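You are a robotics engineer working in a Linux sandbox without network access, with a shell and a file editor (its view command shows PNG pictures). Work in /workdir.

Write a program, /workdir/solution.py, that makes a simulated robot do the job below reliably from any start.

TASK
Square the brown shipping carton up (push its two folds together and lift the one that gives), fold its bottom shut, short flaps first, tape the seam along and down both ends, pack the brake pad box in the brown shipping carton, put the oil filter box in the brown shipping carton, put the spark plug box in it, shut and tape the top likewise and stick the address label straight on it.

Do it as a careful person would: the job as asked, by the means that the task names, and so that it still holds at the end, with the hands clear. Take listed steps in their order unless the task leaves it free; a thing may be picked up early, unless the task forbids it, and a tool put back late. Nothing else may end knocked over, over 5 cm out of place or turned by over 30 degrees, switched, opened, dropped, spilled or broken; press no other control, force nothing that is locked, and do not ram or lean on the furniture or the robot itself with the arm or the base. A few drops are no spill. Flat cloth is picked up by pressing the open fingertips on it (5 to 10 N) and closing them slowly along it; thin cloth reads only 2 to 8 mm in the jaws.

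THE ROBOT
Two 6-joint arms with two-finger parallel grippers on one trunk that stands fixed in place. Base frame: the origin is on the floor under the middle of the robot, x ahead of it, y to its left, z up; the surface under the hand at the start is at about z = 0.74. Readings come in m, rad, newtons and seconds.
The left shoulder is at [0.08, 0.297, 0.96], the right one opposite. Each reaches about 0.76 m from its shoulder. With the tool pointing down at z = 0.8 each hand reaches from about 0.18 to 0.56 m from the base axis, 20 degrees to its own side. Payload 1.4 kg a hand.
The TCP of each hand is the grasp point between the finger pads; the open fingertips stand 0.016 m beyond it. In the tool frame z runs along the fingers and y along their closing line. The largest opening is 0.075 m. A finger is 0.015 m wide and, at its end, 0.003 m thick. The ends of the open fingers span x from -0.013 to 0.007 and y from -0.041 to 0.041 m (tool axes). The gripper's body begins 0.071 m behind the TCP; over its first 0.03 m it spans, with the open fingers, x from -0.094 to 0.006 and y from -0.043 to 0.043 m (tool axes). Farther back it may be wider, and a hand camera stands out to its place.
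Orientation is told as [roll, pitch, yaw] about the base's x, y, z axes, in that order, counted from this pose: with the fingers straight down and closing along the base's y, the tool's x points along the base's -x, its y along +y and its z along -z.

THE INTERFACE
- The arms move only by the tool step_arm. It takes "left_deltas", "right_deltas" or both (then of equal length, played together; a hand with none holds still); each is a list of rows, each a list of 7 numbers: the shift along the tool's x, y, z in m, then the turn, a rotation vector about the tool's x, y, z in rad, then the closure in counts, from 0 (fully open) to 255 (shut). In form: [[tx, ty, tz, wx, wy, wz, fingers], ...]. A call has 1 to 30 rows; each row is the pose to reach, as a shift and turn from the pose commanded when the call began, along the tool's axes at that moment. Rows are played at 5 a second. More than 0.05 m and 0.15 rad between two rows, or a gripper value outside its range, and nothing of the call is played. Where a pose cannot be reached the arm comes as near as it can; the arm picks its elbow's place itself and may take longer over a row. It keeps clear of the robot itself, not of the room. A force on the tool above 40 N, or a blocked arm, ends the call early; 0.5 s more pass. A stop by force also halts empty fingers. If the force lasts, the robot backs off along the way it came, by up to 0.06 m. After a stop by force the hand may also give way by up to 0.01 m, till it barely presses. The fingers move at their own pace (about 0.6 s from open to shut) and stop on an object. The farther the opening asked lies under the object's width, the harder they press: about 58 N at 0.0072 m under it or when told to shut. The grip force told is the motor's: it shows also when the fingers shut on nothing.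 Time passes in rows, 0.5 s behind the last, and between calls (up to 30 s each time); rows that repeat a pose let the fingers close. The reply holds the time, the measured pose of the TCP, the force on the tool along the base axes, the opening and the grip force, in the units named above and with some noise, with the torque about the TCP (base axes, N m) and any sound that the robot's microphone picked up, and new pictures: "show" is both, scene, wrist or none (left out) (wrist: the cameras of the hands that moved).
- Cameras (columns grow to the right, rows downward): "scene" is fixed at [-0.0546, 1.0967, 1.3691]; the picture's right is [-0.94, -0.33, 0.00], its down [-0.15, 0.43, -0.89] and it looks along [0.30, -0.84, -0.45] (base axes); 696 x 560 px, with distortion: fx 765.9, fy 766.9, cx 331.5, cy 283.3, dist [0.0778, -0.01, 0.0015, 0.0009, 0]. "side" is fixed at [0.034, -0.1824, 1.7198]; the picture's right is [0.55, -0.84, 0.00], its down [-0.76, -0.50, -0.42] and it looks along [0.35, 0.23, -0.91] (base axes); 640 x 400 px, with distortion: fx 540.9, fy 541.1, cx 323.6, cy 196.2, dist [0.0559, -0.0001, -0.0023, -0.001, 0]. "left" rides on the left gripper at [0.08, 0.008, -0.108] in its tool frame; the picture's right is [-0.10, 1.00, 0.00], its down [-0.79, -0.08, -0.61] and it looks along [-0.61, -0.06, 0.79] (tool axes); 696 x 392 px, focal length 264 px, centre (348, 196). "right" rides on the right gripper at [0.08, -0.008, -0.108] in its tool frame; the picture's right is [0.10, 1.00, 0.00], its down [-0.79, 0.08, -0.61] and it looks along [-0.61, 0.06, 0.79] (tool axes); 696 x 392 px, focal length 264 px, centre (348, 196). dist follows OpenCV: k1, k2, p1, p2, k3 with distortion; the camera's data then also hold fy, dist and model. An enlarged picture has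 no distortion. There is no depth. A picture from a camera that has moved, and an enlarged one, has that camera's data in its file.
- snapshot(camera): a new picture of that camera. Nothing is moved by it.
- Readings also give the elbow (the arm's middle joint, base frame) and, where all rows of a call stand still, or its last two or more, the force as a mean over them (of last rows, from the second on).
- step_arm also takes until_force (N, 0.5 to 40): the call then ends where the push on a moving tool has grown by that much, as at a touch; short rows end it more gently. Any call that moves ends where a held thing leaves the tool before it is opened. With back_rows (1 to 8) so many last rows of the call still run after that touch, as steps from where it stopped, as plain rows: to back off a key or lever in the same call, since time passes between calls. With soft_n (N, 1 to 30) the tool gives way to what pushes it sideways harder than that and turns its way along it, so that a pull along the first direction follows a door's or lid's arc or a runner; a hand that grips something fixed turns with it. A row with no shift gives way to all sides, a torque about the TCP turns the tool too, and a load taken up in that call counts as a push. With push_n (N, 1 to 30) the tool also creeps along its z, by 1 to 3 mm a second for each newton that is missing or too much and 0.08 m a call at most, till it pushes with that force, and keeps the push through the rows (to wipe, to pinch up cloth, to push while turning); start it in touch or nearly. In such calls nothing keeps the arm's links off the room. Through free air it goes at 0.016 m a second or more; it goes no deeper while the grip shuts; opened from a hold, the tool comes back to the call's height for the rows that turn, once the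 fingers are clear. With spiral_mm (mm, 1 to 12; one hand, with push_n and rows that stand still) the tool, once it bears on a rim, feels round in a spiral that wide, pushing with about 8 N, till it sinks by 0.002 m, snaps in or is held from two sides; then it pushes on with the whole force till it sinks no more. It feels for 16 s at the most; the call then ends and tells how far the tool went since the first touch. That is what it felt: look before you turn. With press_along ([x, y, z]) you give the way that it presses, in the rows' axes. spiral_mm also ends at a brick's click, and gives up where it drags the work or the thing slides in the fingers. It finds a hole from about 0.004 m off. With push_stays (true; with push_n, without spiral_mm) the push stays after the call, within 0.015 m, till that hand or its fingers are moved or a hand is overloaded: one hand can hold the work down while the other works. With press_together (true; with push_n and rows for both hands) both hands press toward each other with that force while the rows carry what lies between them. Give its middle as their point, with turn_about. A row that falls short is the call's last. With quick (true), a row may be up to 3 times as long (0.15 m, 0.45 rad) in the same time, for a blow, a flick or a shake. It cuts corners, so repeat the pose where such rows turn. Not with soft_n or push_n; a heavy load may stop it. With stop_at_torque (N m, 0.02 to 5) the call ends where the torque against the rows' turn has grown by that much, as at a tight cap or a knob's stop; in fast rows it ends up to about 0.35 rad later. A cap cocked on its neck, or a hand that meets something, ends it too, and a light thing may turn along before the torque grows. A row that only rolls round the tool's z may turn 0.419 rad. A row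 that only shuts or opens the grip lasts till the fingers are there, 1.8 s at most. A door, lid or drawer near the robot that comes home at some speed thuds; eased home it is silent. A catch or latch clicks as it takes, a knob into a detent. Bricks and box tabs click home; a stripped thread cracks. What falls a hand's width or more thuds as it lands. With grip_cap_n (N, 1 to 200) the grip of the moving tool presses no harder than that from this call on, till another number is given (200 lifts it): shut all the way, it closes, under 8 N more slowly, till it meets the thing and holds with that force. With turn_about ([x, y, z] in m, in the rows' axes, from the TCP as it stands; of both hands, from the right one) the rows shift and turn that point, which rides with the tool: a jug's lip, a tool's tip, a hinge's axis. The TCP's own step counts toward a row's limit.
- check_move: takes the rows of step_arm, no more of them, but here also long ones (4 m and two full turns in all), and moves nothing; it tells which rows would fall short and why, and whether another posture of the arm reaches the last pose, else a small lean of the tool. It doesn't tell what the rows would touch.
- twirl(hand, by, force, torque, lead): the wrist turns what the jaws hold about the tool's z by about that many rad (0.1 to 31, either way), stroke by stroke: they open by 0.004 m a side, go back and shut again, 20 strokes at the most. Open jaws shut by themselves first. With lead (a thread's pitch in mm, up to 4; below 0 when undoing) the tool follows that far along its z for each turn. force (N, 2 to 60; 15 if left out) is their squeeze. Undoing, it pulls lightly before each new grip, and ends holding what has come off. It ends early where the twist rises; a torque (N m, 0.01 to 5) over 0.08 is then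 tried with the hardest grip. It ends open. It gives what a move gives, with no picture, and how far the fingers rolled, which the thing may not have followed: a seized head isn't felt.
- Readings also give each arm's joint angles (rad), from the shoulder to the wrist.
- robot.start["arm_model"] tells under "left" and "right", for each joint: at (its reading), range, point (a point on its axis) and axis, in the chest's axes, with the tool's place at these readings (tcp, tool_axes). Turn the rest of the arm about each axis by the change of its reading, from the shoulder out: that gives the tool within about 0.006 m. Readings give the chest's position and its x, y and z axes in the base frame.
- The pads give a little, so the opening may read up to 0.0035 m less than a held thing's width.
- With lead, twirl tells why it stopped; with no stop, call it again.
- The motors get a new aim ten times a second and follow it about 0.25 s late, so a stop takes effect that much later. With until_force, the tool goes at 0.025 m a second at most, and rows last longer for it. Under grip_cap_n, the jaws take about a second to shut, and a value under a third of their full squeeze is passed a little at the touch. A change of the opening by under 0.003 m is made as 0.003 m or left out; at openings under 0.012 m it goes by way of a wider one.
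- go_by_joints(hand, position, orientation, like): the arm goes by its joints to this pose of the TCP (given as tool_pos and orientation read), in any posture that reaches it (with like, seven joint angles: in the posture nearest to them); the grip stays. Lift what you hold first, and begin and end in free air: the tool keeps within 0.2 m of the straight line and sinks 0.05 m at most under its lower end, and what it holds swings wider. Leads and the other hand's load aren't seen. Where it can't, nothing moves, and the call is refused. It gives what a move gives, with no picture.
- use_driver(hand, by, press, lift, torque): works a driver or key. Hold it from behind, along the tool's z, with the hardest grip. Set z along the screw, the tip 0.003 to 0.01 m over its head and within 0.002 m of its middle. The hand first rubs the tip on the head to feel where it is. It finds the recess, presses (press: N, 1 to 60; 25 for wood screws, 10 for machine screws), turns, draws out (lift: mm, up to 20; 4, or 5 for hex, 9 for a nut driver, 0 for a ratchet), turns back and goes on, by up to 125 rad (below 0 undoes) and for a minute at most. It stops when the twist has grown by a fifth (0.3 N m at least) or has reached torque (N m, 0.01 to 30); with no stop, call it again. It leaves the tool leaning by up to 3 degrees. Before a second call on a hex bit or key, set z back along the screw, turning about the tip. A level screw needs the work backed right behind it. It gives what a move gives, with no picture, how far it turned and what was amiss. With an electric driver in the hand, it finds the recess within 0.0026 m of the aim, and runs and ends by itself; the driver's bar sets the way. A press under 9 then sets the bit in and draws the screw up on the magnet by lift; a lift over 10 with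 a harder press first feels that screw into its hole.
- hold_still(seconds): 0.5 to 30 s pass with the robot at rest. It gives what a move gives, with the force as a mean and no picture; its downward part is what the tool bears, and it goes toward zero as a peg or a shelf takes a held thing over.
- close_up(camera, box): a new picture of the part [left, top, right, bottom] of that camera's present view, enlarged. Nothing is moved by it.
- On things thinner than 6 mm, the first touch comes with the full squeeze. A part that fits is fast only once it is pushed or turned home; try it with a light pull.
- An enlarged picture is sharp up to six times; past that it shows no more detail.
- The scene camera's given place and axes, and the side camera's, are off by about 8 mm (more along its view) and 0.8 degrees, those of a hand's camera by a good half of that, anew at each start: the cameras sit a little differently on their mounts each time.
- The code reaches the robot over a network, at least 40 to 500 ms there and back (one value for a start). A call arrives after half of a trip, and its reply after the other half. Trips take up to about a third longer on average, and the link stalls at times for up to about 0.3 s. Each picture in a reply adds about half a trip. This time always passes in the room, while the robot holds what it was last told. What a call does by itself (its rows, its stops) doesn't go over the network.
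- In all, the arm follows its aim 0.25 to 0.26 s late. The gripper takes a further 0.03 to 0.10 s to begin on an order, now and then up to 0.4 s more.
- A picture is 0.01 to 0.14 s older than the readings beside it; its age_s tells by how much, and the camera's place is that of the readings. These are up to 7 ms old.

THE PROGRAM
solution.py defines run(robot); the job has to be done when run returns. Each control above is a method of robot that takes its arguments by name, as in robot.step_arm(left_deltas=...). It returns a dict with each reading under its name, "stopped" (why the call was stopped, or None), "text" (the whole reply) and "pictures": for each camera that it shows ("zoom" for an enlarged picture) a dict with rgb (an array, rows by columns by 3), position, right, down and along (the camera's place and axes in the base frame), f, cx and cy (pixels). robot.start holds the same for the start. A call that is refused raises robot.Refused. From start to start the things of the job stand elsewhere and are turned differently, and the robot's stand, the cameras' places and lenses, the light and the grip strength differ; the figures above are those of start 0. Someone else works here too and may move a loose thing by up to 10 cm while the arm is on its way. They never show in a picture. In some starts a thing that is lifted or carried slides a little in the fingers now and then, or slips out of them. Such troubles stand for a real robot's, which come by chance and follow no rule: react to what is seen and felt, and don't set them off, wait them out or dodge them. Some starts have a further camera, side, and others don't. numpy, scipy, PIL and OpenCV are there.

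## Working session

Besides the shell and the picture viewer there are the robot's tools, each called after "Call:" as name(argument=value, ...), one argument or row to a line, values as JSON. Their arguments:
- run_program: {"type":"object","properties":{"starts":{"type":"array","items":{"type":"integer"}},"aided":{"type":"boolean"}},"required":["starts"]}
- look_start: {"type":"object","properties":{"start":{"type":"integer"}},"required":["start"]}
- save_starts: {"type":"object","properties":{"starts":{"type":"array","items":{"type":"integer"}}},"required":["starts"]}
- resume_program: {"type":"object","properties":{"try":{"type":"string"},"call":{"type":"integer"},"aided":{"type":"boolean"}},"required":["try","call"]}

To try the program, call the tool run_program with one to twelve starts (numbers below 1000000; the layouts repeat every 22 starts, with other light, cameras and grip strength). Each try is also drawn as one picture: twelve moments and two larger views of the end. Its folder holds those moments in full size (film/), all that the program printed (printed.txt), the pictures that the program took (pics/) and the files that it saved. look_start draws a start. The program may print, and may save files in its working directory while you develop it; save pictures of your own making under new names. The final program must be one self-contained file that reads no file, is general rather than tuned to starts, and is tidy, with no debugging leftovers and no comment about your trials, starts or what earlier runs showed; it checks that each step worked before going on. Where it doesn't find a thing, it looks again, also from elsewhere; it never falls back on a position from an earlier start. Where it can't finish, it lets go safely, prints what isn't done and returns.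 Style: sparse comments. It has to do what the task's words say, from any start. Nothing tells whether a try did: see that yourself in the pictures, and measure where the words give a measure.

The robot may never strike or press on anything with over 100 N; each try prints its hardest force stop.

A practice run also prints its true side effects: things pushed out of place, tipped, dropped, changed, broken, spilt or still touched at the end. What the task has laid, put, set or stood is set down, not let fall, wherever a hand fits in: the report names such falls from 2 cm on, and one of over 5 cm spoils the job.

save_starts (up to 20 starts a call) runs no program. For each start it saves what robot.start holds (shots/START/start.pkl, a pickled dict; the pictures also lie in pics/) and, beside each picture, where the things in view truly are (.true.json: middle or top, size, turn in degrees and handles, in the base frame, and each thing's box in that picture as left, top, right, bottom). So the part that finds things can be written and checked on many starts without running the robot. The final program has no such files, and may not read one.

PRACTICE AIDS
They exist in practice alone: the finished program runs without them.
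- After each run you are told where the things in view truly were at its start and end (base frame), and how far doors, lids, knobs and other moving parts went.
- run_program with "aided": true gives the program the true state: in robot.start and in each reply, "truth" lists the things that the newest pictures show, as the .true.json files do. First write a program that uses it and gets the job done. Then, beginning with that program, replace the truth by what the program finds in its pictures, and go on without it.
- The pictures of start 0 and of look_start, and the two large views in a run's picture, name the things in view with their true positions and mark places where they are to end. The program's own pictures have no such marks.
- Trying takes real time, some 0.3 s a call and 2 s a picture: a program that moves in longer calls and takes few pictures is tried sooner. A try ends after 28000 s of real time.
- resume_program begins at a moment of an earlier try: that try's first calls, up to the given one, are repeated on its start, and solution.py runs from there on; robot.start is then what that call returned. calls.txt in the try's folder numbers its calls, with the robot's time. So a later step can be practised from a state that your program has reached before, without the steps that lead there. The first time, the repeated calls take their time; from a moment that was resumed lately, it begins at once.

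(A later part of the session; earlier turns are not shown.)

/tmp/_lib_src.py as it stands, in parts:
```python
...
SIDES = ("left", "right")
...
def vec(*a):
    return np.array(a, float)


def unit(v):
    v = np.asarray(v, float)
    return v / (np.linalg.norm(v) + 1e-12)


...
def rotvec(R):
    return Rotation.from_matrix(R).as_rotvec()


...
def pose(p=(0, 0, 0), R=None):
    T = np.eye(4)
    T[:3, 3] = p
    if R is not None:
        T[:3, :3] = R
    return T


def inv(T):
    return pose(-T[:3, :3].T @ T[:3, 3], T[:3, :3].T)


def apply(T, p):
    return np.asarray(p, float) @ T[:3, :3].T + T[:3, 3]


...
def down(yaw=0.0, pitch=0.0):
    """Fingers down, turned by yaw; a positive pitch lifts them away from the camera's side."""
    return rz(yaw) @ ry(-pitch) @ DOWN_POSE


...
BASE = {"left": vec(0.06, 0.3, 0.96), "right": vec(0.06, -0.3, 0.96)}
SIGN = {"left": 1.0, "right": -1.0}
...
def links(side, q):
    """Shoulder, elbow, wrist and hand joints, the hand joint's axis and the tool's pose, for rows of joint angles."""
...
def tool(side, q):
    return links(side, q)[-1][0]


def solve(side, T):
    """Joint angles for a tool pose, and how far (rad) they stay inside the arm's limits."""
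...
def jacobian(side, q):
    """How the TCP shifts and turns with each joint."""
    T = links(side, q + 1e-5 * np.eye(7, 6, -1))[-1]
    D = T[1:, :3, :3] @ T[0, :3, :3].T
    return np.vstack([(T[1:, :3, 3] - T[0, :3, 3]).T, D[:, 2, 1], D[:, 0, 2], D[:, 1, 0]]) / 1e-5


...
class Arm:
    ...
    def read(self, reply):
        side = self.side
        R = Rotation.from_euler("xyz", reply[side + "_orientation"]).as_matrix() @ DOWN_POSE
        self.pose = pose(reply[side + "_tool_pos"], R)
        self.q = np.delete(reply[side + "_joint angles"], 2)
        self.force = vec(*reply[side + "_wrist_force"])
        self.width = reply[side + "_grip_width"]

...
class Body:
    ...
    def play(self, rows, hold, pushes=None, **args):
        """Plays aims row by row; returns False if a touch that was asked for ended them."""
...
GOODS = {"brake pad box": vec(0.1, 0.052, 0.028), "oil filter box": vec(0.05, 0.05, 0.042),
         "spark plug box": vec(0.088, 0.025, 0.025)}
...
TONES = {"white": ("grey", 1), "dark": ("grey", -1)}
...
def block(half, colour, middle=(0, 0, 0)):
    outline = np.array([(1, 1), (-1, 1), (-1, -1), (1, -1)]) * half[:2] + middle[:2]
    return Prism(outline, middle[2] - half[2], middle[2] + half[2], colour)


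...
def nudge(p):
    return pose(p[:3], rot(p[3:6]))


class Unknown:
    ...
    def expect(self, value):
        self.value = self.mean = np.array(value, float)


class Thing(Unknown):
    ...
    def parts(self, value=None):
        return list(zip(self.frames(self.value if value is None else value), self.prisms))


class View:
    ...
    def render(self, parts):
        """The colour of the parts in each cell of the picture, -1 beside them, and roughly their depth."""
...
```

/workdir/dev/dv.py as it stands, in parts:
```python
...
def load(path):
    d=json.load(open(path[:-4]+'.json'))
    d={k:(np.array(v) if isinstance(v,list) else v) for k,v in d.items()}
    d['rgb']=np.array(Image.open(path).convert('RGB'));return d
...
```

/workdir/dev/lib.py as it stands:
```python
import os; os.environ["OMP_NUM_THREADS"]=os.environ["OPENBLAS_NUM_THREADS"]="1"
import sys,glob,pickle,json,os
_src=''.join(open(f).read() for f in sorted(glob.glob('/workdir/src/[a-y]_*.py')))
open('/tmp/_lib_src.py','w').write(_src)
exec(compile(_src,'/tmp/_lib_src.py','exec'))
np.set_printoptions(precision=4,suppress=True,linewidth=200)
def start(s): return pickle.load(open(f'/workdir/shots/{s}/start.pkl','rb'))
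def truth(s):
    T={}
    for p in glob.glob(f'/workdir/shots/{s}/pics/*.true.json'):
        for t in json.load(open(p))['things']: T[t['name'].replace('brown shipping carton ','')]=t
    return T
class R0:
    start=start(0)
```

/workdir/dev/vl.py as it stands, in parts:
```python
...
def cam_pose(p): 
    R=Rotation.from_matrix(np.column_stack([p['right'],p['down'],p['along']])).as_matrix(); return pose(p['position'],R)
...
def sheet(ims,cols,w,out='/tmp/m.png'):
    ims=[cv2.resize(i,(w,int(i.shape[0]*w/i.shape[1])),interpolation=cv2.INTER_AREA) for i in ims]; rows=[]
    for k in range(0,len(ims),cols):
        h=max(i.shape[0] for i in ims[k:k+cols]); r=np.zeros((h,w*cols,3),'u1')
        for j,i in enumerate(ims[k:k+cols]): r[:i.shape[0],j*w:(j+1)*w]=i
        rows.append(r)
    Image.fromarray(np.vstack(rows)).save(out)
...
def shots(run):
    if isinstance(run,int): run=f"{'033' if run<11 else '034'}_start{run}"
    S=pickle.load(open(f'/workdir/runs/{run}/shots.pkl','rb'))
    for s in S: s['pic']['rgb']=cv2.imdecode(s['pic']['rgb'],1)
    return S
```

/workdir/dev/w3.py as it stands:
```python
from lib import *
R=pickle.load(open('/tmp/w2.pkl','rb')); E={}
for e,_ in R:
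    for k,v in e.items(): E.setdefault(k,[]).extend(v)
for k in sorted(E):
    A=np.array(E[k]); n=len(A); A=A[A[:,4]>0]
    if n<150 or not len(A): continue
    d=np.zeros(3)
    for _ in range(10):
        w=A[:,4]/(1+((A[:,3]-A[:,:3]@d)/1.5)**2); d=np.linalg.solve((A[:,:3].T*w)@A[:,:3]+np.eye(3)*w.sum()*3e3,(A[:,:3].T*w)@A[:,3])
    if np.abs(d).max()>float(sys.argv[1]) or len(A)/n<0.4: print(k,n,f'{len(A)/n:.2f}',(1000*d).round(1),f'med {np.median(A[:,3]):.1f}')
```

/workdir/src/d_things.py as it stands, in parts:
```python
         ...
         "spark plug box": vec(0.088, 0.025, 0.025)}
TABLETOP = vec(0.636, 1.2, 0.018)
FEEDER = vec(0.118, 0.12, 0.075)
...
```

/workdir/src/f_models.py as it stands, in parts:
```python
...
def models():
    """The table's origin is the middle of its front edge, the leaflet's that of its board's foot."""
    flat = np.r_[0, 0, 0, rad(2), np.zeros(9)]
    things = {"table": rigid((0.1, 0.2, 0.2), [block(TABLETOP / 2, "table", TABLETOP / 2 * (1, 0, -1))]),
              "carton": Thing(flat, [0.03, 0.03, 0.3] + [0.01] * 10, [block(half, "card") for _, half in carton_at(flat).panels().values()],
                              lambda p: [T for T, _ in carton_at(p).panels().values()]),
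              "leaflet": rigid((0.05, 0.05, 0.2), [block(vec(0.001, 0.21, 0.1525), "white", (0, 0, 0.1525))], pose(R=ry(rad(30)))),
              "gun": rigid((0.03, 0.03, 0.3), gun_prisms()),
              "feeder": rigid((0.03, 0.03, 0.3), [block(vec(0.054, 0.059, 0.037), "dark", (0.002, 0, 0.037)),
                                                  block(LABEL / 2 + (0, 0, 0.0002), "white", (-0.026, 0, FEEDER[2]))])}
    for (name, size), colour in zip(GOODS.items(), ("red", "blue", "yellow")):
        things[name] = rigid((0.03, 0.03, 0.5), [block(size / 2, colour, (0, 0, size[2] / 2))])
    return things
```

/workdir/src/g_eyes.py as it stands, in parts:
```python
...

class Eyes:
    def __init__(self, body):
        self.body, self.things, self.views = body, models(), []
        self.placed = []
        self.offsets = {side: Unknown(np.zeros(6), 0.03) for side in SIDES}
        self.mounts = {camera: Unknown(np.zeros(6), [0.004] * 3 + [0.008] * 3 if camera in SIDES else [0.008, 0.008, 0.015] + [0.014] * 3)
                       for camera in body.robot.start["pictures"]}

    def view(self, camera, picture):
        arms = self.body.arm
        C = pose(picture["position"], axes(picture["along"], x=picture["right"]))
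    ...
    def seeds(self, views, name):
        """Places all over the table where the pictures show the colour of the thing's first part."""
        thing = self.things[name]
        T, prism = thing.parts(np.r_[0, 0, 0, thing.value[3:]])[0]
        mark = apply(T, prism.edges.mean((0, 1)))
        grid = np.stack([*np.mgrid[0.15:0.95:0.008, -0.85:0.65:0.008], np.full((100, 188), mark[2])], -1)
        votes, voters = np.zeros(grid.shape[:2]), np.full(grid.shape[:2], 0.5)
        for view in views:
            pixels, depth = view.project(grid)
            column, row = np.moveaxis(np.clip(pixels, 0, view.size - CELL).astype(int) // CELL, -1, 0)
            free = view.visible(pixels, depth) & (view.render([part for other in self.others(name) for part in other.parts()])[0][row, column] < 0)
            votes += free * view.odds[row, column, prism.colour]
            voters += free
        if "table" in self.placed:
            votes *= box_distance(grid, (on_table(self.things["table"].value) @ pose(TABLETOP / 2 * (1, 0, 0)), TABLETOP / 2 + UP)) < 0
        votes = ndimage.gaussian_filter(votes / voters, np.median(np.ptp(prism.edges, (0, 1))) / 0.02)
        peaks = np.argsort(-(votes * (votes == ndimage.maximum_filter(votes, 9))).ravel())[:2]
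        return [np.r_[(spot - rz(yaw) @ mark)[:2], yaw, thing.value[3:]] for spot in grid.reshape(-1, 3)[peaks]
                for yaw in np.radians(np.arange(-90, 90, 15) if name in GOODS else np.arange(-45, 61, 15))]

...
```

```bash
cd /workdir; python3 - <<'E'
p='src/g_eyes.py'; s=open(p).read()
s=s.replace('''        thing = self.things[name]
        thing.expect(climb''','''        thing = self.things[name]
        # Beside the table, walls and the robot are as grey as the leaflet and the feeder.
        for view in views if "table" in self.placed else ():
            view.odds[view.render(self.things["table"].parts())[0] < 0, -len(TONES):] = 0.25
        thing.expect(climb''')
s=s.replace("np.arange(-90, 90, 15) if name in GOODS else np.arange(-45, 61, 15)","np.arange(*YAWS.get(name, (-90, 90)), 15)")
s=s.replace('''

class Eyes:''','''YAWS = {"carton": (-45, 61), "gun": (-45, 76), "feeder": (-15, 16), "leaflet": (0, 1)}


class Eyes:''',1)
open(p,'w').write(s)
E
cd dev; python3 w2.py >/tmp/w2.txt; grep -o "le [^)]*)" /tmp/w2.txt | tr '\n' ' '; python3 w3.py 0.0013
```

```text
le 4,-3,-0 (0.88) le 1,-1,-1 (0.88) le 0,-3,-0 (0.95) le -94,-37,-15 (0.10) le 1,-1,-0 (0.96) le 3,-3,-1 (0.84) le 2,-2,-0 (0.87) ('brake pad box', 0, (-50, 0, 0)) 477 0.98 [0.5 0.  1.4] med -0.8
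('brake pad box', 0, (0, -26, 0)) 821 0.96 [-0.   2.2 -0.1] med -1.5
('brake pad box', 0, (0, 26, 0)) 1143 0.97 [-0.  -2.8 -0.8] med -1.8
('carton', 3, (0, 75, 2)) 893 0.92 [0.  0.  2.8] med 1.0
('carton', 5, (38, 0, 2)) 415 0.89 [ 1.2 -0.  -1.3] med -0.1
('carton', 7, (38, 0, -2)) 223 0.99 [ 0.  -0.  -1.9] med 0.2
('feeder', 0, (-52, 0, 74)) 614 0.21 [-0.1 -0.  -2.6] med -1.1
('feeder', 0, (2, -59, 0)) 523 0.82 [-0.  -0.6  1.4] med 0.1
('feeder', 0, (2, 59, 0)) 794 0.95 [-0.  -0.1  1.4] med -0.6
('feeder', 0, (2, 59, 74)) 1785 0.66 [ 0.   0.2 -1.8] med -0.8
('feeder', 0, (56, 0, 74)) 1484 0.84 [ 0.8 -0.  -1.6] med -0.7
('feeder', 1, (-83, 0, 75)) 1863 0.96 [-1.3 -0.  -2.6] med 1.8
('gun', 0, (72, 17, 5)) 175 0.53 [ 3.4  0.4 -1. ] med -1.3
('gun', 0, (72, 31, 5)) 204 0.71 [ 1.5 -0.2  0.8] med -1.0
('gun', 0, (76, 4, 53)) 181 0.68 [ 1.9  0.8 -1.3] med -0.1
('gun', 0, (76, 44, 5)) 212 0.83 [ 1.4 -0.6 -0.7] med -0.6
('gun', 0, (178, 17, 53)) 190 0.87 [ 0.7 -0.1  5.6] med 1.3
('gun', 0, (178, 31, 53)) 179 0.91 [2.4 0.3 1.6] med 1.7
('gun', 2, (-62, -10, 30)) 186 0.98 [-0.2  1.9 -0. ] med -0.8
('gun', 2, (-62, 0, 15)) 156 0.98 [-1.2  0.   2.9] med -0.1
('gun', 2, (2, 10, 15)) 1182 0.93 [-0.  -1.9 -0.3] med -0.9
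('gun', 2, (65, 10, 30)) 245 0.98 [ 0.1 -1.7 -0. ] med -0.7
('gun', 3, (225, -46, 29)) 237 0.16 [-0.1  0.4 -0. ] med -0.5
('gun', 3, (237, -26, 29)) 221 0.28 [-2.4  0.3  0. ] med -0.7
('leaflet', 0, (-1, -210, 152)) 1623 0.81 [-1.7 -0.2 -0. ] med 0.6
('leaflet', 0, (-1, 0, 0)) 6229 0.90 [-1.4  0.   0.8] med -0.1
('leaflet', 0, (-1, 0, 305)) 1529 0.81 [ 0.4  0.  -1.3] med -0.9
('leaflet', 0, (-1, 210, 152)) 2075 0.72 [-1.6  0.8  0. ] med 0.6
('leaflet', 0, (1, 0, 305)) 1161 0.88 [ 1.3 -0.  -2.2] med -0.6
('leaflet', 0, (1, 210, 152)) 1986 0.80 [-1.6  0.3 -0. ] med -0.3
('oil filter box', 0, (0, -25, 0)) 387 0.81 [-0.   2.8  3.4] med -2.7
('oil filter box', 0, (0, 25, 0)) 526 0.83 [ 0.  -2.4  5. ] med -3.0
('spark plug box', 0, (-44, 0, 0)) 229 1.00 [0.3 0.  2.1] med -1.0
('spark plug box', 0, (0, -12, 0)) 888 0.97 [-0.   0.7  2. ] med -1.3
('spark plug box', 0, (0, 12, 0)) 834 0.94 [ 0.  -1.1  1.5] med -1.2
('spark plug box', 0, (44, 0, 0)) 244 0.98 [-0.5  0.   1.5] med -0.9
('table', 0, (0, 0, 0)) 9284 0.92 [ 1.1 -0.   2.9] med 0.3
('table', 0, (636, 0, 0)) 4441 0.87 [ 1.   0.  -1.6] med -0.2
```

```bash
cd /workdir; python3 - <<'E'
p='src/f_models.py'; s=open(p).read()
s=s.replace('block(size / 2, colour, (0, 0, size[2] / 2))','block(size * (0.5, 0.5, 0.45), colour, size * (0, 0, 0.55))')
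s=s.replace('block(vec(0.054, 0.059, 0.037), "dark", (0.002, 0, 0.037))','block(vec(0.054, 0.059, 0.036), "dark", (0.002, 0, 0.0365))').replace('(-0.026, 0, FEEDER[2]))','(-0.0265, 0, 0.0735))')
open(p,'w').write(s)
E
sed -i 's/TABLETOP = vec(0.636, 1.2, 0.018)/TABLETOP = vec(0.633, 1.2, 0.025)/' src/d_things.py
cd dev; python3 w2.py >/tmp/w2.txt;  python3 w3.py 0.0000 | grep table
cat > w4.py <<'E'
from lib import *
R=pickle.load(open('/tmp/w2.pkl','rb'))
def grav(side,q):
    def U(q):
        sh,el,wr,cr,ax,T=links(side,q); return 9.81*(1.5*(sh+el)[0,2]/2+1.0*(el+wr)[0,2]/2+0.45*(wr+cr)[0,2]/2+0.4*cr[0,2]+0.9*apply(T[0],(-0.035,0,-0.1))[2])
    return np.array([(U(q+1e-5*e)-U(q))/1e-5 for e in np.eye(6)])
def tw(f,n,T0):
    J=[]
    for e in np.eye(n):
        D=inv(T0)@f(1e-5*e); J.append(np.r_[D[:3,3],rotvec(D[:3,:3])]/1e-5)
    return np.array(J).T
D=[]
for k,(_,V) in enumerate(R):
    for side in SIDES:
        S=[(a['q'],C,T,cov) for cam,a,C,T,cov in V if cam==side]
        p=np.zeros(12)
        for it in range(3):
            rows=[]
            for q,C,T,cov in S:
                M=inv(tool(side,q))@C; f=lambda d:tool(side,q+p[:6]+d[:6])@M@nudge(p[6:]+d[6:]); E=f(np.zeros(12))
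                Dd=inv(E)@T; r=np.r_[Dd[:3,3],rotvec(Dd[:3,:3])]; J=tw(f,12,E)
                B=pose(BASE[side]); Jb=tw(lambda d:B@nudge(d)@inv(B)@E,6,E)
                rows.append(dict(q=q,y=r+J@p,J=J,Jb=Jb,cov=cov*1+np.diag([.0004**2]*3+[.001**2]*3),g=grav(side,q),M=M,E=E))
            A=sum(r['J'].T@np.linalg.inv(r['cov'])@r['J'] for r in rows)+np.diag(1/np.r_[[.03]*6,[.004]*3,[.008]*3]**2)
            p=np.linalg.solve(A,sum(r['J'].T@np.linalg.inv(r['cov'])@r['y'] for r in rows))
        D.append((k,side,rows,p))
pickle.dump(D,open('/tmp/w4.pkl','wb'))
P=np.array([d[3] for d in D]); print('off sd',np.degrees(P[:,:6]).std(0).round(2),'mean',np.degrees(P[:,:6]).mean(0).round(2),'mount',(1000*P[:,6:9]).std(0).round(1),(1000*P[:,6:9]).mean(0).round(1),np.degrees(P[:,9:]).std(0).round(2),np.degrees(P[:,9:]).mean(0).round(2))
for side in SIDES:
  for i in range(7):
    X=np.array([d[2][i]['y']-d[2][i]['J']@d[3] for d in D if d[1]==side])*np.r_[[1000]*3,[57.3]*3]
    sd=np.median([np.sqrt(np.diag(d[2][i]['cov'])) for d in D if d[1]==side],0)*np.r_[[1000]*3,[57.3]*3]
    print(side,i,np.median(X,0).round(1),(1.48*np.median(np.abs(X-np.median(X,0)),0)).round(1),sd.round(1),[d for d in D if d[1]==side][0][2][i]['g'].round(1))
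E
python3 w4.py
```

```text
('table', 0, (0, 0, -25)) 8359 0.98 [ 0.  -0.  -0.5] med 0.1
('table', 0, (0, 0, 0)) 10057 0.89 [0.2 0.  0.6] med 0.2
('table', 0, (316, -600, 0)) 3800 0.95 [-0.  -0.3 -0.3] med 0.0
('table', 0, (316, 600, -25)) 347 0.99 [-0.   0.1 -0.6] med 0.1
('table', 0, (316, 600, 0)) 6109 0.95 [ 0.  -0.1  0.1] med -0.0
('table', 0, (633, 0, 0)) 4445 0.88 [ 1.4 -0.  -1.3] med -0.0
off sd [0.56 1.46 1.48 2.31 1.29 1.83] mean [ 0.18  0.79 -0.52  0.41  0.18 -0.04] mount [2.9 2.9 6.2] [-0.6  0.2 -4.6] [0.32 0.27 0.25] [-0.15  0.    0.04]
left 0 [ 0.2 -2.2  0.1 -0.4  0.1  0. ] [1.4 0.9 1.  0.2 0.1 0.2] [1.3 1.7 0.8 0.2 0.1 0.1] [ 0.  -5.8 -5.5  0.1 -0.  -0. ]
left 1 [ 0.1 -2.   0.3 -0.5 -0.2 -0.2] [7.7 2.5 1.6 0.2 0.2 0.2] [2.3 2.1 1.6 0.3 0.3 0.2] [ 0.  -5.6 -5.5  0.1  0.   0. ]
left 2 [-0.3 -1.9 -1.2 -0.4  0.  -0.2] [1.1 3.  1.6 0.2 0.2 0.2] [2.1 2.2 1.3 0.3 0.3 0.2] [  0.  -10.   -5.6   0.    0.2  -0. ]
left 3 [-0.3  0.2 -0.1  0.3  0.1 -0. ] [2.9 1.1 2.8 0.2 0.2 0.1] [1.8 1.6 1.  0.2 0.2 0.2] [ 0.  -9.5 -5.6  0.   0.   0. ]
left 4 [-2.   0.9  1.   0.4  0.1  0.4] [2.4 1.3 1.2 0.2 0.3 0.1] [1.7 1.4 1.  0.2 0.2 0.1] [ 0.  -8.4 -5.8 -0.6 -0.3  0. ]
left 5 [ 1.  -3.1  0.7 -0.3  0.1  0.1] [4.8 1.6 1.2 0.2 0.2 0.1] [1.2 1.7 0.7 0.2 0.1 0.1] [ 0.  -6.6 -5.5  0.1 -0.   0. ]
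left 6 [ 0.4 -1.1 -0.1  0.  -0.1  0.1] [1.3 3.4 0.9 0.2 0.1 0.2] [1.2 1.4 0.8 0.2 0.2 0.1] [ 0.  -6.6 -5.5 -0.3  0.2 -0. ]
right 0 [-2.5 -0.7  0.9 -0.2 -0.  -0.2] [2.  1.8 0.9 0.1 0.1 0.1] [1.2 1.4 0.6 0.2 0.1 0.1] [ 0.  -6.5 -5.5  0.1  0.   0. ]
right 1 [ 2.3 -1.2  0.2  0.   0.3  0.3] [5.2 1.8 1.7 0.2 0.3 0.2] [1.9 2.4 1.2 0.3 0.2 0.1] [ 0.  -7.2 -5.5  0.1  0.   0. ]
right 2 [-0.1 -1.  -1.1 -0.3  0.1  0.3] [1.  2.3 1.  0.3 0.1 0.1] [1.1 1.5 0.8 0.2 0.1 0.1] [  0.  -10.7  -5.6  -0.1   0.2  -0. ]
right 3 [-0.4 -0.4 -1.4  0.2 -0.3 -0.1] [3.1 1.5 2.7 0.3 0.3 0.3] [1.7 1.4 0.9 0.2 0.2 0.2] [ 0.  -9.1 -5.6  0.   0.   0. ]
right 4 [ 0.4  0.2  1.7  0.1 -0.  -0.4] [0.9 1.6 0.6 0.2 0.2 0.2] [1.5 1.1 0.9 0.2 0.2 0.1] [ 0.  -8.4 -5.6 -0.3 -0.4  0. ]
right 5 [-1.5 -2.4  0.9 -0.3 -0.1 -0. ] [1.9 0.7 1.1 0.1 0.1 0.1] [1.2 1.6 0.7 0.2 0.1 0.1] [ 0.  -5.3 -5.5  0.1 -0.   0. ]
right 6 [ 1.1 -0.3 -0.1 -0.   0.  -0. ] [0.9 2.2 1.  0.3 0.1 0.1] [0.9 1.1 0.6 0.2 0.1 0.1] [ 0.  -6.  -5.5 -0.4  0.2 -0. ]
```

```bash
cd /workdir/dev; cat > w5.py <<'E'
from lib import *
from scipy.optimize import minimize
D=pickle.load(open('/tmp/w4.pkl','rb'))
def feats(side,rows):
    F={}
    for i,r in enumerate(rows):
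        q,J,g,E=r['q'],r['J'],r['g'],r['E']; d=np.sign(q-rows[i-1]['q']) if i else np.zeros(6)
        sh,el,wr,cr,ax,T=[a[0] for a in links(side,q)]; Jq=jacobian(side,q)
        f={}
        for j in range(6):
            f[f'off{j}']=J[:,j]*0.01745; f[f'mnt{j}']=J[:,6+j]*(0.001 if j<3 else 0.01745); f[f'base{j}']=r['Jb'][:,j]*(0.001 if j<3 else 0.01745)
            f[f'dir{j}']=J[:,j]*d[j]*0.01745; f[f'gear{j}']=J[:,j]*(q[j]-(0,.4,1.7,1.1,1.57,0)[j])*0.01745
            if j in(1,2): f[f'flex{j}']=J[:,j]*g[j]*0.01745/5
            if j>2:
                for a,nm in ((0,'x'),(2,'z')): f[f'flex{j}{nm}']=J[:,j]*np.cross(Jq[3:,j],T[:3,a])[2]*0.01745
        for nm,v in (('upper',el-sh),('fore',wr-el),('wrist',cr-wr)): f[nm]=np.r_[E[:3,:3].T@unit(v),0,0,0]*0.001
        for k,v in f.items(): F.setdefault(k,[]).append(v)
    return {k:np.concatenate(v) for k,v in F.items()}
G=[]
for k,side,rows,p in D:
    F=feats(side,rows); names=list(F)
    cov=[]
    for r in rows:
        e=r['y']-r['J']@p; bad=np.linalg.norm(e[:3])>0.012
        cov.append(r['cov']*(1e4 if bad else 1))
    G.append((np.array(list(F.values())).T,np.concatenate([r['y'] for r in rows]),block_diag(*cov),[block_diag(*[np.outer(r['J'][:,j],r['J'][:,j]) for r in rows])*0.01745**2 for j in range(6)]))
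n=len(names); mu=np.zeros(n); sd=np.array([2 if a[:3]=='off' else 3 if a in('mnt0','mnt1','mnt2') else .5 for a in names],float); play=np.full(6,.2); noise=1.0
for it in range(300):
    A=np.eye(n)/4; b=np.zeros(n); Ks=[]
    for j,a in enumerate(names):
        if a[:3] in('off','mnt','bas','upp','for','wri'): A[j,j]=1e4
    for X,y,C,Pl in G:
        K=np.linalg.inv((X*sd**2)@X.T+noise*C+sum(p*p*M for p,M in zip(play,Pl))); Ks.append(K); A+=X.T@K@X; b+=X.T@K@y
    mu=np.linalg.solve(A,b); num=np.zeros(n+7); den=np.zeros(n+7)
    for (X,y,C,Pl),K in zip(G,Ks):
        a=K@(y-X@mu); num+=np.r_[(X.T@a)**2,[a@M@a for M in Pl+[C]]]; den+=np.r_[np.einsum('ij,ij->j',X,K@X),[(K*M).sum() for M in Pl+[C]]]
    f=np.sqrt(num/(den+1e-30)); sd*=f[:n]**.7; play*=f[n:-1]**.7; noise*=f[-1]
se=np.sqrt(np.diag(np.linalg.inv(A)))
print(' | '.join(f'{a} {m:.2f}±{e:.2f} sd {s:.2f}' for a,m,e,s in zip(names,mu,se,sd) if s>0.05 or abs(m)>2.5*e)); print('play',play.round(2),'noise',noise)
E
python3 w5.py
```

```text
off0 -0.00±0.01 sd 0.42 | mnt0 -0.00±0.01 sd 3.08 | base0 0.00±0.01 sd 9.15 | dir0 -0.12±0.01 sd 0.00 | gear0 0.14±0.02 sd 0.05 | off1 0.00±0.01 sd 0.22 | mnt1 -0.00±0.01 sd 2.77 | base1 0.00±0.01 sd 2.73 | dir1 -0.06±0.01 sd 0.00 | flex1 -0.25±0.04 sd 0.00 | mnt2 -0.00±0.01 sd 6.56 | gear2 0.19±0.06 sd 0.03 | flex2 -0.16±0.08 sd 0.38 | off3 0.00±0.01 sd 2.03 | mnt3 -0.00±0.01 sd 0.28 | base3 0.01±0.01 sd 0.21 | dir3 -0.09±0.01 sd 0.00 | gear3 0.61±0.12 sd 0.06 | flex3z -2.06±0.28 sd 0.00 | off4 0.00±0.01 sd 1.30 | mnt4 -0.00±0.01 sd 0.24 | base4 -0.01±0.01 sd 0.69 | dir4 -0.13±0.01 sd 0.00 | flex4x -0.12±0.05 sd 0.00 | off5 -0.00±0.01 sd 2.05 | mnt5 0.00±0.01 sd 0.29 | base5 -0.00±0.01 sd 0.11 | dir5 -0.06±0.02 sd 0.02 | flex5x -0.11±0.06 sd 0.13 | flex5z 0.00±2.00 sd 33.59 | upper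 0.00±0.01 sd 1.13 | fore -0.00±0.01 sd 0.21
play [0.04 0.04 0.   0.   0.   0.  ] noise 0.7391254592564059
```

```bash
cd /workdir/dev; cat >> w5.py <<'E'
show=['off0','off1','off2','off3','off4','off5','base0','base1','base2','base3','base4','mnt2','flex2']
print(show)
for (k,side,_,_),(X,y,C,Pl),K in zip(D,G,Ks):
    u=sd**2*(X.T@K@(y-X@mu)); print(k,side[0],np.round([u[names.index(a)] for a in show],1).tolist(),end='\n' if side=='right' else '   ')
E
python3 w5.py | tail -23; python3 - <<'E'
from lib import *
for k in range(0,22,3):
    s=start(k); print(k,s['chest position'],[ (1000*(tool(side,np.delete(s[side+'_joint angles'],2))[:3,3]-s[side+'_tool_pos'])).round(1) for side in SIDES])
E
```

```text
['off0', 'off1', 'off2', 'off3', 'off4', 'off5', 'base0', 'base1', 'base2', 'base3', 'base4', 'mnt2', 'flex2']
0 l [0.0, 0.2, 0.0, -0.4, -0.0, -2.7, 0.4, -2.4, -0.0, 0.3, -1.0, -7.5, -0.1]   0 r [0.0, 0.0, -0.0, 0.9, 0.5, -3.6, 2.8, 2.7, -0.0, 0.2, -0.1, 10.2, 0.5]
1 l [0.2, 0.1, 0.0, -2.3, -0.0, 2.9, -8.0, 3.3, -0.0, 0.1, -1.0, -10.8, 0.1]   1 r [0.5, 0.1, 0.0, 2.0, 2.8, 1.0, 8.4, 7.0, -0.0, 0.1, -0.9, 1.8, -0.2]
2 l [0.6, 0.2, -0.0, 0.8, 1.5, 0.8, 4.7, -0.4, -0.0, 0.3, -0.8, 8.6, 0.2]   2 r [0.1, -0.2, 0.0, 2.7, 1.9, 2.6, 12.7, 3.0, 0.0, 0.3, -0.3, -10.5, -0.4]
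3 l [0.6, 0.1, 0.0, 1.9, 2.2, 3.0, 12.7, -0.4, -0.0, 0.3, -0.8, 0.3, -0.4]   3 r [-0.1, 0.0, 0.0, 3.5, -1.1, 1.3, 15.6, -4.1, -0.0, 0.1, -0.5, -8.6, -0.3]
4 l [0.3, 0.0, 0.0, -0.3, 0.5, -0.1, 1.1, -0.4, -0.0, 0.2, -0.8, 1.2, -0.1]   4 r [-0.5, 0.1, 0.0, 1.8, -0.5, 1.6, 6.8, 0.7, -0.0, 0.1, -0.5, 2.2, -0.1]
5 l [0.4, -0.0, -0.0, -3.1, 1.3, 0.1, -11.5, -0.9, 0.0, 0.1, -0.8, 0.5, 0.2]   5 r [-0.7, 0.3, 0.0, 0.9, -2.4, 1.2, 3.4, -2.3, 0.0, -0.3, -0.8, 1.3, -0.1]
6 l [-0.0, -0.3, -0.0, -3.1, 0.2, -1.1, -13.2, -0.2, 0.0, -0.1, -0.1, -2.9, 0.7]   6 r [-0.1, -0.2, -0.0, -1.0, 0.4, -4.8, -6.6, 5.1, 0.0, 0.1, -0.5, 1.3, 0.1]
7 l [0.5, -0.1, -0.0, -0.5, 1.0, 1.4, -1.1, 1.3, 0.0, 0.1, -0.6, -5.6, 0.3]   7 r [-0.6, 0.2, 0.0, -0.1, -1.0, -1.0, 0.4, 2.1, 0.0, 0.1, -0.6, -3.7, -0.1]
8 l [-0.2, -0.2, -0.0, -3.4, 0.2, -0.1, -14.1, -1.7, 0.0, 0.4, -0.5, -4.8, 0.3]   8 r [-0.0, 0.0, 0.0, -1.3, -0.0, 3.1, -5.5, -1.1, 0.0, -0.2, -0.4, 1.3, -0.0]
9 l [0.5, -0.2, -0.0, -3.1, 1.2, -2.7, -12.5, -2.0, 0.0, -0.1, -0.2, 7.8, 0.7]   9 r [-1.0, 0.0, 0.0, -2.4, -2.6, -0.6, -10.2, 0.3, 0.0, -0.2, -0.8, 0.8, 0.0]
10 l [-0.2, 0.2, 0.0, 1.8, -2.1, 2.3, 11.0, 6.2, 0.0, 0.3, -0.6, -10.5, -0.1]   10 r [0.4, -0.1, 0.0, 1.8, 1.7, 1.9, 4.5, 3.0, -0.0, 0.2, -0.7, 4.4, -0.1]
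11 l [-0.5, -0.0, -0.0, -3.6, -1.6, 1.1, -12.8, 1.9, 0.0, 0.1, -0.9, -4.4, 0.3]   11 r [-0.7, 0.1, -0.0, -0.8, -1.6, 0.3, -4.9, 1.3, 0.0, -0.3, -0.9, -2.3, 0.3]
12 l [0.2, 0.1, 0.0, 0.2, 0.2, -2.6, 3.4, -0.4, -0.0, 0.2, -1.0, -10.0, -0.2]   12 r [-0.7, 0.1, 0.0, 1.2, -2.1, -1.8, 5.2, 0.8, -0.0, -0.1, -1.0, 7.7, -0.4]
13 l [0.2, -0.0, 0.0, 2.0, 1.1, -1.7, 11.0, -3.4, 0.0, 0.3, -0.6, 5.7, -0.2]   13 r [-0.0, -0.1, -0.0, -0.6, 0.3, 0.5, -3.2, -0.3, 0.0, 0.1, -0.1, 9.2, 0.3]
14 l [0.2, -0.0, -0.0, -4.1, 1.3, -4.3, -18.4, -5.1, 0.0, 0.0, -0.5, -1.7, 0.7]   14 r [0.5, 0.1, -0.0, 2.6, 2.0, -1.8, 8.2, 3.1, -0.0, 0.3, 0.0, -10.1, 0.4]
15 l [0.2, -0.1, 0.0, 1.3, -0.3, -1.8, 7.8, 0.7, 0.0, 0.2, -0.5, -3.0, 0.0]   15 r [-0.0, 0.1, 0.0, 1.6, 1.2, -1.4, 7.3, 4.0, -0.0, 0.0, -0.2, -1.1, -0.0]
16 l [0.8, -0.3, -0.0, 0.6, 2.5, 1.4, 3.0, -0.7, 0.0, 0.1, -0.1, -3.4, 0.5]   16 r [-0.2, -0.1, -0.0, 0.4, -0.5, -1.7, 0.6, 1.3, 0.0, -0.0, -0.1, -1.1, 0.2]
17 l [0.1, 0.1, 0.0, 2.6, -0.0, -1.3, 15.2, 0.7, -0.0, 0.1, -0.8, -8.1, -0.4]   17 r [-0.1, -0.1, 0.0, 1.8, 0.3, 0.3, 7.5, 0.9, -0.0, -0.1, -0.6, 3.8, -0.2]
18 l [-0.2, 0.0, 0.0, -0.5, -0.7, -1.1, -1.0, 0.5, -0.0, 0.1, -1.0, -14.4, -0.1]   18 r [-0.2, 0.1, 0.0, 1.1, -1.0, 1.5, 3.4, -3.4, 0.0, 0.2, -0.7, 4.0, -0.1]
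19 l [0.2, 0.1, 0.0, 1.1, -0.2, 2.9, 10.0, 4.6, -0.0, 0.1, -0.9, 0.5, -0.3]   19 r [-0.6, 0.0, 0.0, 1.5, -0.9, 2.0, 6.7, 1.7, -0.0, -0.1, -0.9, -5.5, -0.3]
20 l [0.1, -0.1, -0.0, -0.0, -0.5, -1.8, 4.0, 1.1, 0.0, 0.1, -0.6, -8.7, -0.0]   20 r [-0.3, -0.2, 0.0, 4.0, -1.0, -1.5, 18.2, 1.3, -0.0, -0.0, -0.5, -3.7, -0.6]
21 l [-0.1, 0.2, 0.0, 0.4, -0.9, -2.8, 7.2, -1.5, -0.0, 0.2, -1.1, -13.9, -0.5]   21 r [-0.2, -0.1, 0.0, 2.6, -0.6, -0.9, 12.6, 0.7, -0.0, -0.3, -0.3, -3.3, -0.5]
0 [0.0001, -0.0001, 0.9601] [array([ 0. , -0. , -0.1]), array([0.2, 0.2, 0.3])]
3 [0.0001, 0.0, 0.96] [array([0.3, 0.2, 0.4]), array([-0.3,  0.2,  0. ])]
6 [0.0002, -0.0001, 0.9599] [array([ 0.2,  0. , -0.1]), array([-0. ,  0.1, -0.1])]
9 [-0.0, -0.0, 0.96] [array([-0.2,  0.1, -0.4]), array([ 0. , -0.3,  0.2])]
12 [0.0, 0.0001, 0.96] [array([ 0.2, -0.4,  0.2]), array([ 0.4, -0.4,  0.3])]
15 [-0.0001, 0.0002, 0.9602] [array([-0.3, -0.3, -0.2]), array([ 0.1,  0.1, -0.5])]
18 [0.0001, -0.0, 0.9601] [array([-0.1,  0.1,  0.2]), array([-0.2, -0.1, -0.3])]
21 [-0.0001, 0.0001, 0.96] [array([ 0.2, -0.1,  0.4]), array([-0.3,  0.1, -0.1])]
```

```bash
cd /workdir/dev; python3 - <<'E'
s=open('w5.py').read()
s=s.replace("        for nm,v in (('upper'","""        def about(axis,pt): return np.r_[E[:3,:3].T@np.cross(axis,E[:3,3]-pt),E[:3,:3].T@axis]*0.01745
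        def shift(v): return np.r_[E[:3,:3].T@v,0,0,0]
        q0=solve(side,pose((0.35,0.25*SIGN[side],0.85),down()))[0]; J0=jacobian(side,q0); Js=jacobian(side,rows[0]['q'])
        for j in range(6):
            f[f'offT{j}']=about(Jq[3:,j],T[:3,3])
            f[f'offB{j}']=(J[:,j]-shift(J0[:3,j]))*0.01745
            f[f'offS{j}']=(J[:,j]-shift(Js[:3,j]))*0.01745
            if j>2: f[f'offQ{j}']=(J[:,j]-J[:,:3]@np.linalg.solve(J0[:3,:3],J0[:3,j]))*0.01745
            else: f[f'offF{j}']=about(T[:3,j],T[:3,3]); f[f'offW{j}']=about(np.eye(3)[j],T[:3,3])
        f.pop('flex5z')
        for nm,v in (('upper'""")
s=s[:s.index("show=")]
open('w5.py','w').write(s)
E
python3 w5.py
```

```text
mnt0 -0.00±0.01 sd 3.03 | base0 0.00±0.01 sd 0.05 | dir0 -0.12±0.01 sd 0.00 | gear0 0.14±0.02 sd 0.07 | off1 0.00±0.01 sd 0.15 | mnt1 -0.00±0.01 sd 2.76 | base1 -0.00±0.01 sd 1.46 | dir1 -0.06±0.01 sd 0.00 | flex1 -0.26±0.03 sd 0.00 | off2 0.00±0.01 sd 0.21 | mnt2 -0.00±0.01 sd 6.46 | gear2 0.17±0.06 sd 0.03 | flex2 -0.04±0.06 sd 0.17 | off3 -0.00±0.01 sd 0.19 | mnt3 -0.00±0.01 sd 0.25 | base3 0.01±0.01 sd 0.21 | dir3 -0.08±0.01 sd 0.00 | gear3 0.47±0.12 sd 0.09 | flex3z -1.96±0.26 sd 0.00 | off4 0.00±0.01 sd 0.05 | mnt4 -0.00±0.01 sd 0.26 | base4 -0.01±0.01 sd 0.67 | dir4 -0.14±0.01 sd 0.00 | flex4z -1.31±0.53 sd 0.00 | off5 -0.00±0.01 sd 0.05 | mnt5 -0.00±0.01 sd 0.28 | dir5 -0.07±0.02 sd 0.02 | flex5x -0.14±0.06 sd 0.12 | offT0 -0.00±0.01 sd 0.06 | offT1 0.00±0.01 sd 0.06 | offF1 -0.00±0.01 sd 0.12 | offW1 -0.00±0.01 sd 0.19 | offT2 0.00±0.01 sd 0.06 | offB2 0.00±0.01 sd 0.23 | offS2 0.00±0.01 sd 0.17 | offW2 -0.00±0.01 sd 0.06 | offT3 0.00±0.01 sd 0.06 | offB3 0.00±0.01 sd 2.14 | offS3 0.00±0.01 sd 0.22 | offT4 0.00±0.01 sd 0.26 | offB4 0.00±0.01 sd 0.69 | offS4 0.00±0.01 sd 0.31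 | offQ4 -0.00±0.01 sd 0.76 | offB5 -0.00±0.01 sd 1.75 | offS5 -0.00±0.01 sd 1.11 | upper 0.00±0.01 sd 0.70
play [0.04 0.   0.   0.   0.   0.  ] noise 0.7113552999082172
```

```bash
cd /workdir/dev; cat > w6.py <<'E'
from lib import *
D=pickle.load(open('/tmp/w4.pkl','rb'))
def study(ref,iters=60,show=False):
    G=[]
    for k,side,rows,p in D:
        F={}; J0=jacobian(side,solve(side,pose((ref[0],ref[1]*SIGN[side],ref[2]),down(ref[3]*SIGN[side],ref[4])))[0])
        for i,r in enumerate(rows):
            q,J,g,E=r['q'],r['J'],r['g'],r['E']; d=np.sign(q-rows[i-1]['q']) if i else np.zeros(6); f={}
            shift=lambda v:np.r_[E[:3,:3].T@v,0,0,0]
            for j in range(6):
                f[f'off{j}']=(J[:,j]-shift(J0[:3,j]))*0.01745; f[f'mnt{j}']=J[:,6+j]*(0.001 if j<3 else 0.01745)
                if j<3: f[f'base{j}']=shift(np.eye(3)[j]*(1,SIGN[side],1))*.001
                f[f'dir{j}']=J[:,j]*d[j]*0.01745
                if j: f[f'flex{j}']=J[:,j]*g[j]*0.01745
                if j in(0,3): f[f'gear{j}']=J[:,j]*(q[j]-(0,.4,1.7,1.1,1.57,0)[j])*0.01745
            f['roll']=r['Jb'][:,3]*0.01745*SIGN[side]
            for a,v in f.items(): F.setdefault(a,[]).append(v)
        names=list(F); cov=[r['cov']*(1e4 if np.linalg.norm((r['y']-r['J']@p)[:3])>0.012 else 1) for r in rows]
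        G.append((np.array([np.concatenate(v) for v in F.values()]).T,np.concatenate([r['y'] for r in rows]),block_diag(*cov)))
    n=len(names); sd=np.array([{'off3':2,'off4':1.3,'off5':2,'mnt0':3,'mnt1':3,'mnt2':6}.get(a,.3 if a[0] in 'omr' else 1 if a[0]=='b' else .03) for a in names],float); noise=.7
    for it in range(iters):
        A=np.diag([1e4 if a[:3]=='mnt' else .02 for a in names]); b=np.zeros(n); Ks=[]
        for X,y,C in G: K=np.linalg.inv((X*sd**2)@X.T+noise*C); Ks.append(K); A+=X.T@K@X; b+=X.T@K@y
        mu=np.linalg.solve(A,b); num=np.zeros(n+1); den=np.zeros(n+1); ll=0
        for (X,y,C),K in zip(G,Ks):
            a=K@(y-X@mu); num+=np.r_[(X.T@a)**2,a@C@a]; den+=np.r_[np.einsum('ij,ij->j',X,K@X),(K*C).sum()]; ll+=np.linalg.slogdet(K)[1]-a@(y-X@mu)
        f=np.sqrt(num/(den+1e-30)); sd*=f[:n]**.7; noise*=f[-1]
    if show: print(' | '.join(f'{a} {m:.2f}±{e:.2f} sd {s:.2f}' for a,m,e,s in zip(names,mu,np.sqrt(np.diag(np.linalg.inv(A))),sd)),'noise',noise)
    return ll/2
ref=vec(.35,.25,.85,0,0); best=study(ref,15)
for sc in(1,1,.5):
  for j,st in enumerate((.08,.08,.08,.2,.1)):
    for s in(1,-1):
        r=ref+sc*s*st*np.eye(5)[j]; l=study(r,15)
        if l>best+.3: best,ref=l,r; break
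print(ref,best); study(ref,100,True)
E
python3 w6.py
```

```text
[ 0.43  0.33  1.05 -0.4  -0.05] 9618.187313899745
off0 0.00±0.07 sd 0.45 | mnt0 -0.00±0.01 sd 3.06 | base0 -1.55±1.22 sd 1.64 | dir0 -0.12±0.01 sd 0.00 | gear0 0.19±0.03 sd 0.06 | off1 -0.79±0.11 sd 0.13 | mnt1 -0.00±0.01 sd 3.27 | base1 -1.17±0.18 sd 0.72 | dir1 -0.04±0.01 sd 0.00 | flex1 -0.06±0.01 sd 0.01 | off2 2.51±0.76 sd 0.32 | mnt2 -0.00±0.01 sd 7.06 | base2 -0.27±1.93 sd 0.00 | dir2 -0.03±0.01 sd 0.00 | flex2 0.35±0.14 sd 0.00 | off3 0.43±0.36 sd 2.18 | mnt3 -0.01±0.01 sd 0.38 | dir3 -0.09±0.01 sd 0.00 | flex3 -0.55±0.26 sd 0.00 | gear3 0.08±0.17 sd 0.00 | off4 0.03±0.20 sd 1.33 | mnt4 -0.00±0.01 sd 0.31 | dir4 -0.09±0.01 sd 0.02 | flex4 -0.39±0.08 sd 0.00 | off5 -0.21±0.31 sd 2.05 | mnt5 0.00±0.01 sd 0.20 | dir5 -0.06±0.01 sd 0.00 | flex5 -4.46±0.73 sd 0.02 | roll 0.21±0.04 sd 0.23 noise 1.5010811445899115
```

```bash
cd /workdir/dev; python3 - <<'E'
s=open('w6.py').read()
s=s.replace("def study(ref,iters=60,show=False):","def study(ref,iters=60,show=False,extra=()):")
s=s.replace("            for a,v in f.items(): F","""            sh,el,wr,cr,ax,T=[a[0] for a in links(side,q)]; Jq=jacobian(side,q); c={}
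            for j in range(6): c[f'gear{j}']=J[:,j]*(q[j]-(0,.4,1.7,1.1,1.57,0)[j])*0.01745; c[f'B{j}']=r['Jb'][:,j]*(0.001 if j<3 else 0.01745); c[f'M{j}']=f[f'mnt{j}']; c[f'first{j}']=J[:,j]*(i==0)*0.01745
            for nm,v in (('upper',el-sh),('fore',wr-el),('wrist',cr-wr)): c[nm]=shift(unit(v))*0.001
            for j in (3,4,5):
                for a,nm in ((0,'x'),(2,'z')): c[f'fl{j}{nm}']=J[:,j]*np.cross(Jq[3:,j],T[:3,a])[2]*0.01745
                c[f'sg{j}']=J[:,j]*np.tanh(g[j]/.1)*0.01745
            f.update({a:c[a] for a in extra}); ALL[:]=list(c)
            for a,v in f.items(): F""")
s=s.replace("else .03)","else .03 if a not in extra else .3)")
s=s[:s.index("ref=vec(")]+"""ALL=[]
ref=vec(.43,.33,1.05,-.4,-.05); ex=[]; base=study(ref,12)
for _ in range(3):
    L={a:study(ref,12,extra=ex+[a])-base for a in list(ALL) if a not in ex}; top=sorted(L,key=L.get)[::-1][:5]; print([(a,round(L[a])) for a in top]); ex.append(top[0]); base+=L[top[0]]
study(ref,60,True,ex)
"""
open('w7.py','w').write(s)
E
time python3 w7.py
```

```text
[('B4', 327), ('sg4', 114), ('gear4', 93), ('fl4x', 86), ('fl4z', 81)]
[('upper', 11), ('fl3z', 8), ('first0', 7), ('B3', 7), ('sg4', 6)]
[('B3', 7), ('first0', 6), ('sg4', 5), ('M1', 4), ('first5', 4)]
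off0 0.02±0.07 sd 0.45 | mnt0 -0.00±0.01 sd 3.08 | base0 -3.38±1.03 sd 1.69 | dir0 -0.12±0.01 sd 0.00 | gear0 0.13±0.02 sd 0.08 | off1 -0.02±0.09 sd 0.00 | mnt1 -0.00±0.01 sd 2.90 | base1 -0.62±0.17 sd 0.74 | dir1 -0.06±0.01 sd 0.00 | flex1 -0.05±0.01 sd 0.01 | off2 2.30±0.69 sd 0.40 | mnt2 -0.00±0.01 sd 6.55 | base2 -7.90±1.64 sd 0.31 | dir2 -0.01±0.01 sd 0.00 | flex2 0.40±0.13 sd 0.02 | off3 0.57±0.34 sd 2.16 | mnt3 -0.00±0.01 sd 0.29 | dir3 -0.12±0.01 sd 0.00 | flex3 -1.30±0.21 sd 0.01 | gear3 0.52±0.13 sd 0.08 | off4 0.05±0.20 sd 1.31 | mnt4 -0.00±0.01 sd 0.27 | dir4 -0.12±0.01 sd 0.00 | flex4 -0.44±0.06 sd 0.00 | off5 -0.22±0.31 sd 2.04 | mnt5 0.00±0.01 sd 0.27 | dir5 -0.06±0.01 sd 0.03 | flex5 -2.20±0.59 sd 1.20 | roll 0.08±0.03 sd 0.12 | B4 -0.66±0.04 sd 0.23 | upper 1.93±0.42 sd 0.71 | B3 0.12±0.03 sd 0.12 noise 0.8238019286203714
real	0m24.045s
user	0m23.942s
sys	0m0.100s
```

```bash
cd /workdir
cd dev; cat > w8.py <<'E'
from w1 import *
D=pickle.load(open('/tmp/w4.pkl','rb')); out=[]; ims=[]
for k,side,rows,p in D:
    S=[s for s in shots(k) if s['cam']==side]
    light=np.percentile([cv2.GaussianBlur(s['pic']['rgb'].astype('f4').mean(2),(0,0),0.7) for s in S],70,axis=0)
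    M=inv(S[0]['arms'][side]['pose'])@cam_pose(S[0]['pic']); px=[]
    for sg in (-1,1):
        l=apply(inv(M),(0.004,sg*0.039,0.014)); u,v=np.int32(l[:2]/l[2]*263.9+(347.5,195.5))
        w=light[v-25:v+25,u-25:u+25]; dark=np.clip((np.percentile(w,70)-w)/(np.percentile(w,70)-np.percentile(w,3))*2-0.5,0,1)
        area=np.cumsum(dark.sum(1)); share=np.clip((25-area+dark.sum(1))/(dark.sum(1)+1e-6),0,1)
        c=vec(*ndimage.center_of_mass(dark*share[:,None]))[::-1]; px.append(c+(u-25,v-25))
        if k<9: im=cv2.resize(np.dstack([w]*3).astype('u1'),None,fx=3,fy=3); cv2.circle(im,tuple(np.int32(c*3+1).tolist()),2,(255,0,0),-1); ims.append(im)
    out.append((side,M,p[6:],np.array(px),S[0]['arms'][side]['width']))
sheet(ims,12,110); pickle.dump(out,open('/tmp/w8.pkl','wb'))
from scipy.optimize import least_squares
def res(x,use=1):
    r=[]
    for side,M,m,px,w in out:
        l=apply(inv(M@nudge(m*use)),[(x[0],sg*(w/2+x[1]),0.014) for sg in (-1,1)]); r.append((l[:,:2]/l[:,2:]*263.9+(347.5,195.5)-px).ravel())
    return np.array(r)
for use in (0,1):
    x=least_squares(lambda x:res(x,use).ravel(),[0.004,0.0015],loss='soft_l1',x_scale=.001).x; r=res(x,use); print(x,r.std(0),r[::2].mean(0),r[1::2].mean(0),(r[:,2]-r[:,0]).std())
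E
python3 w8.py
```

```text
[0.0044 0.0011] [7.1553 6.1714 6.7879 6.6578] [ 1.7249 -0.7     2.468  -1.0841] [-1.7975  2.5877 -4.2048  2.0024] 7.202236960169785
[0.0045 0.0024] [4.1715 3.7001 4.2379 4.6462] [3.2842 0.4529 1.447  0.2722] [-1.6968  0.5925 -1.0835  0.1308] 4.156339077399584
```

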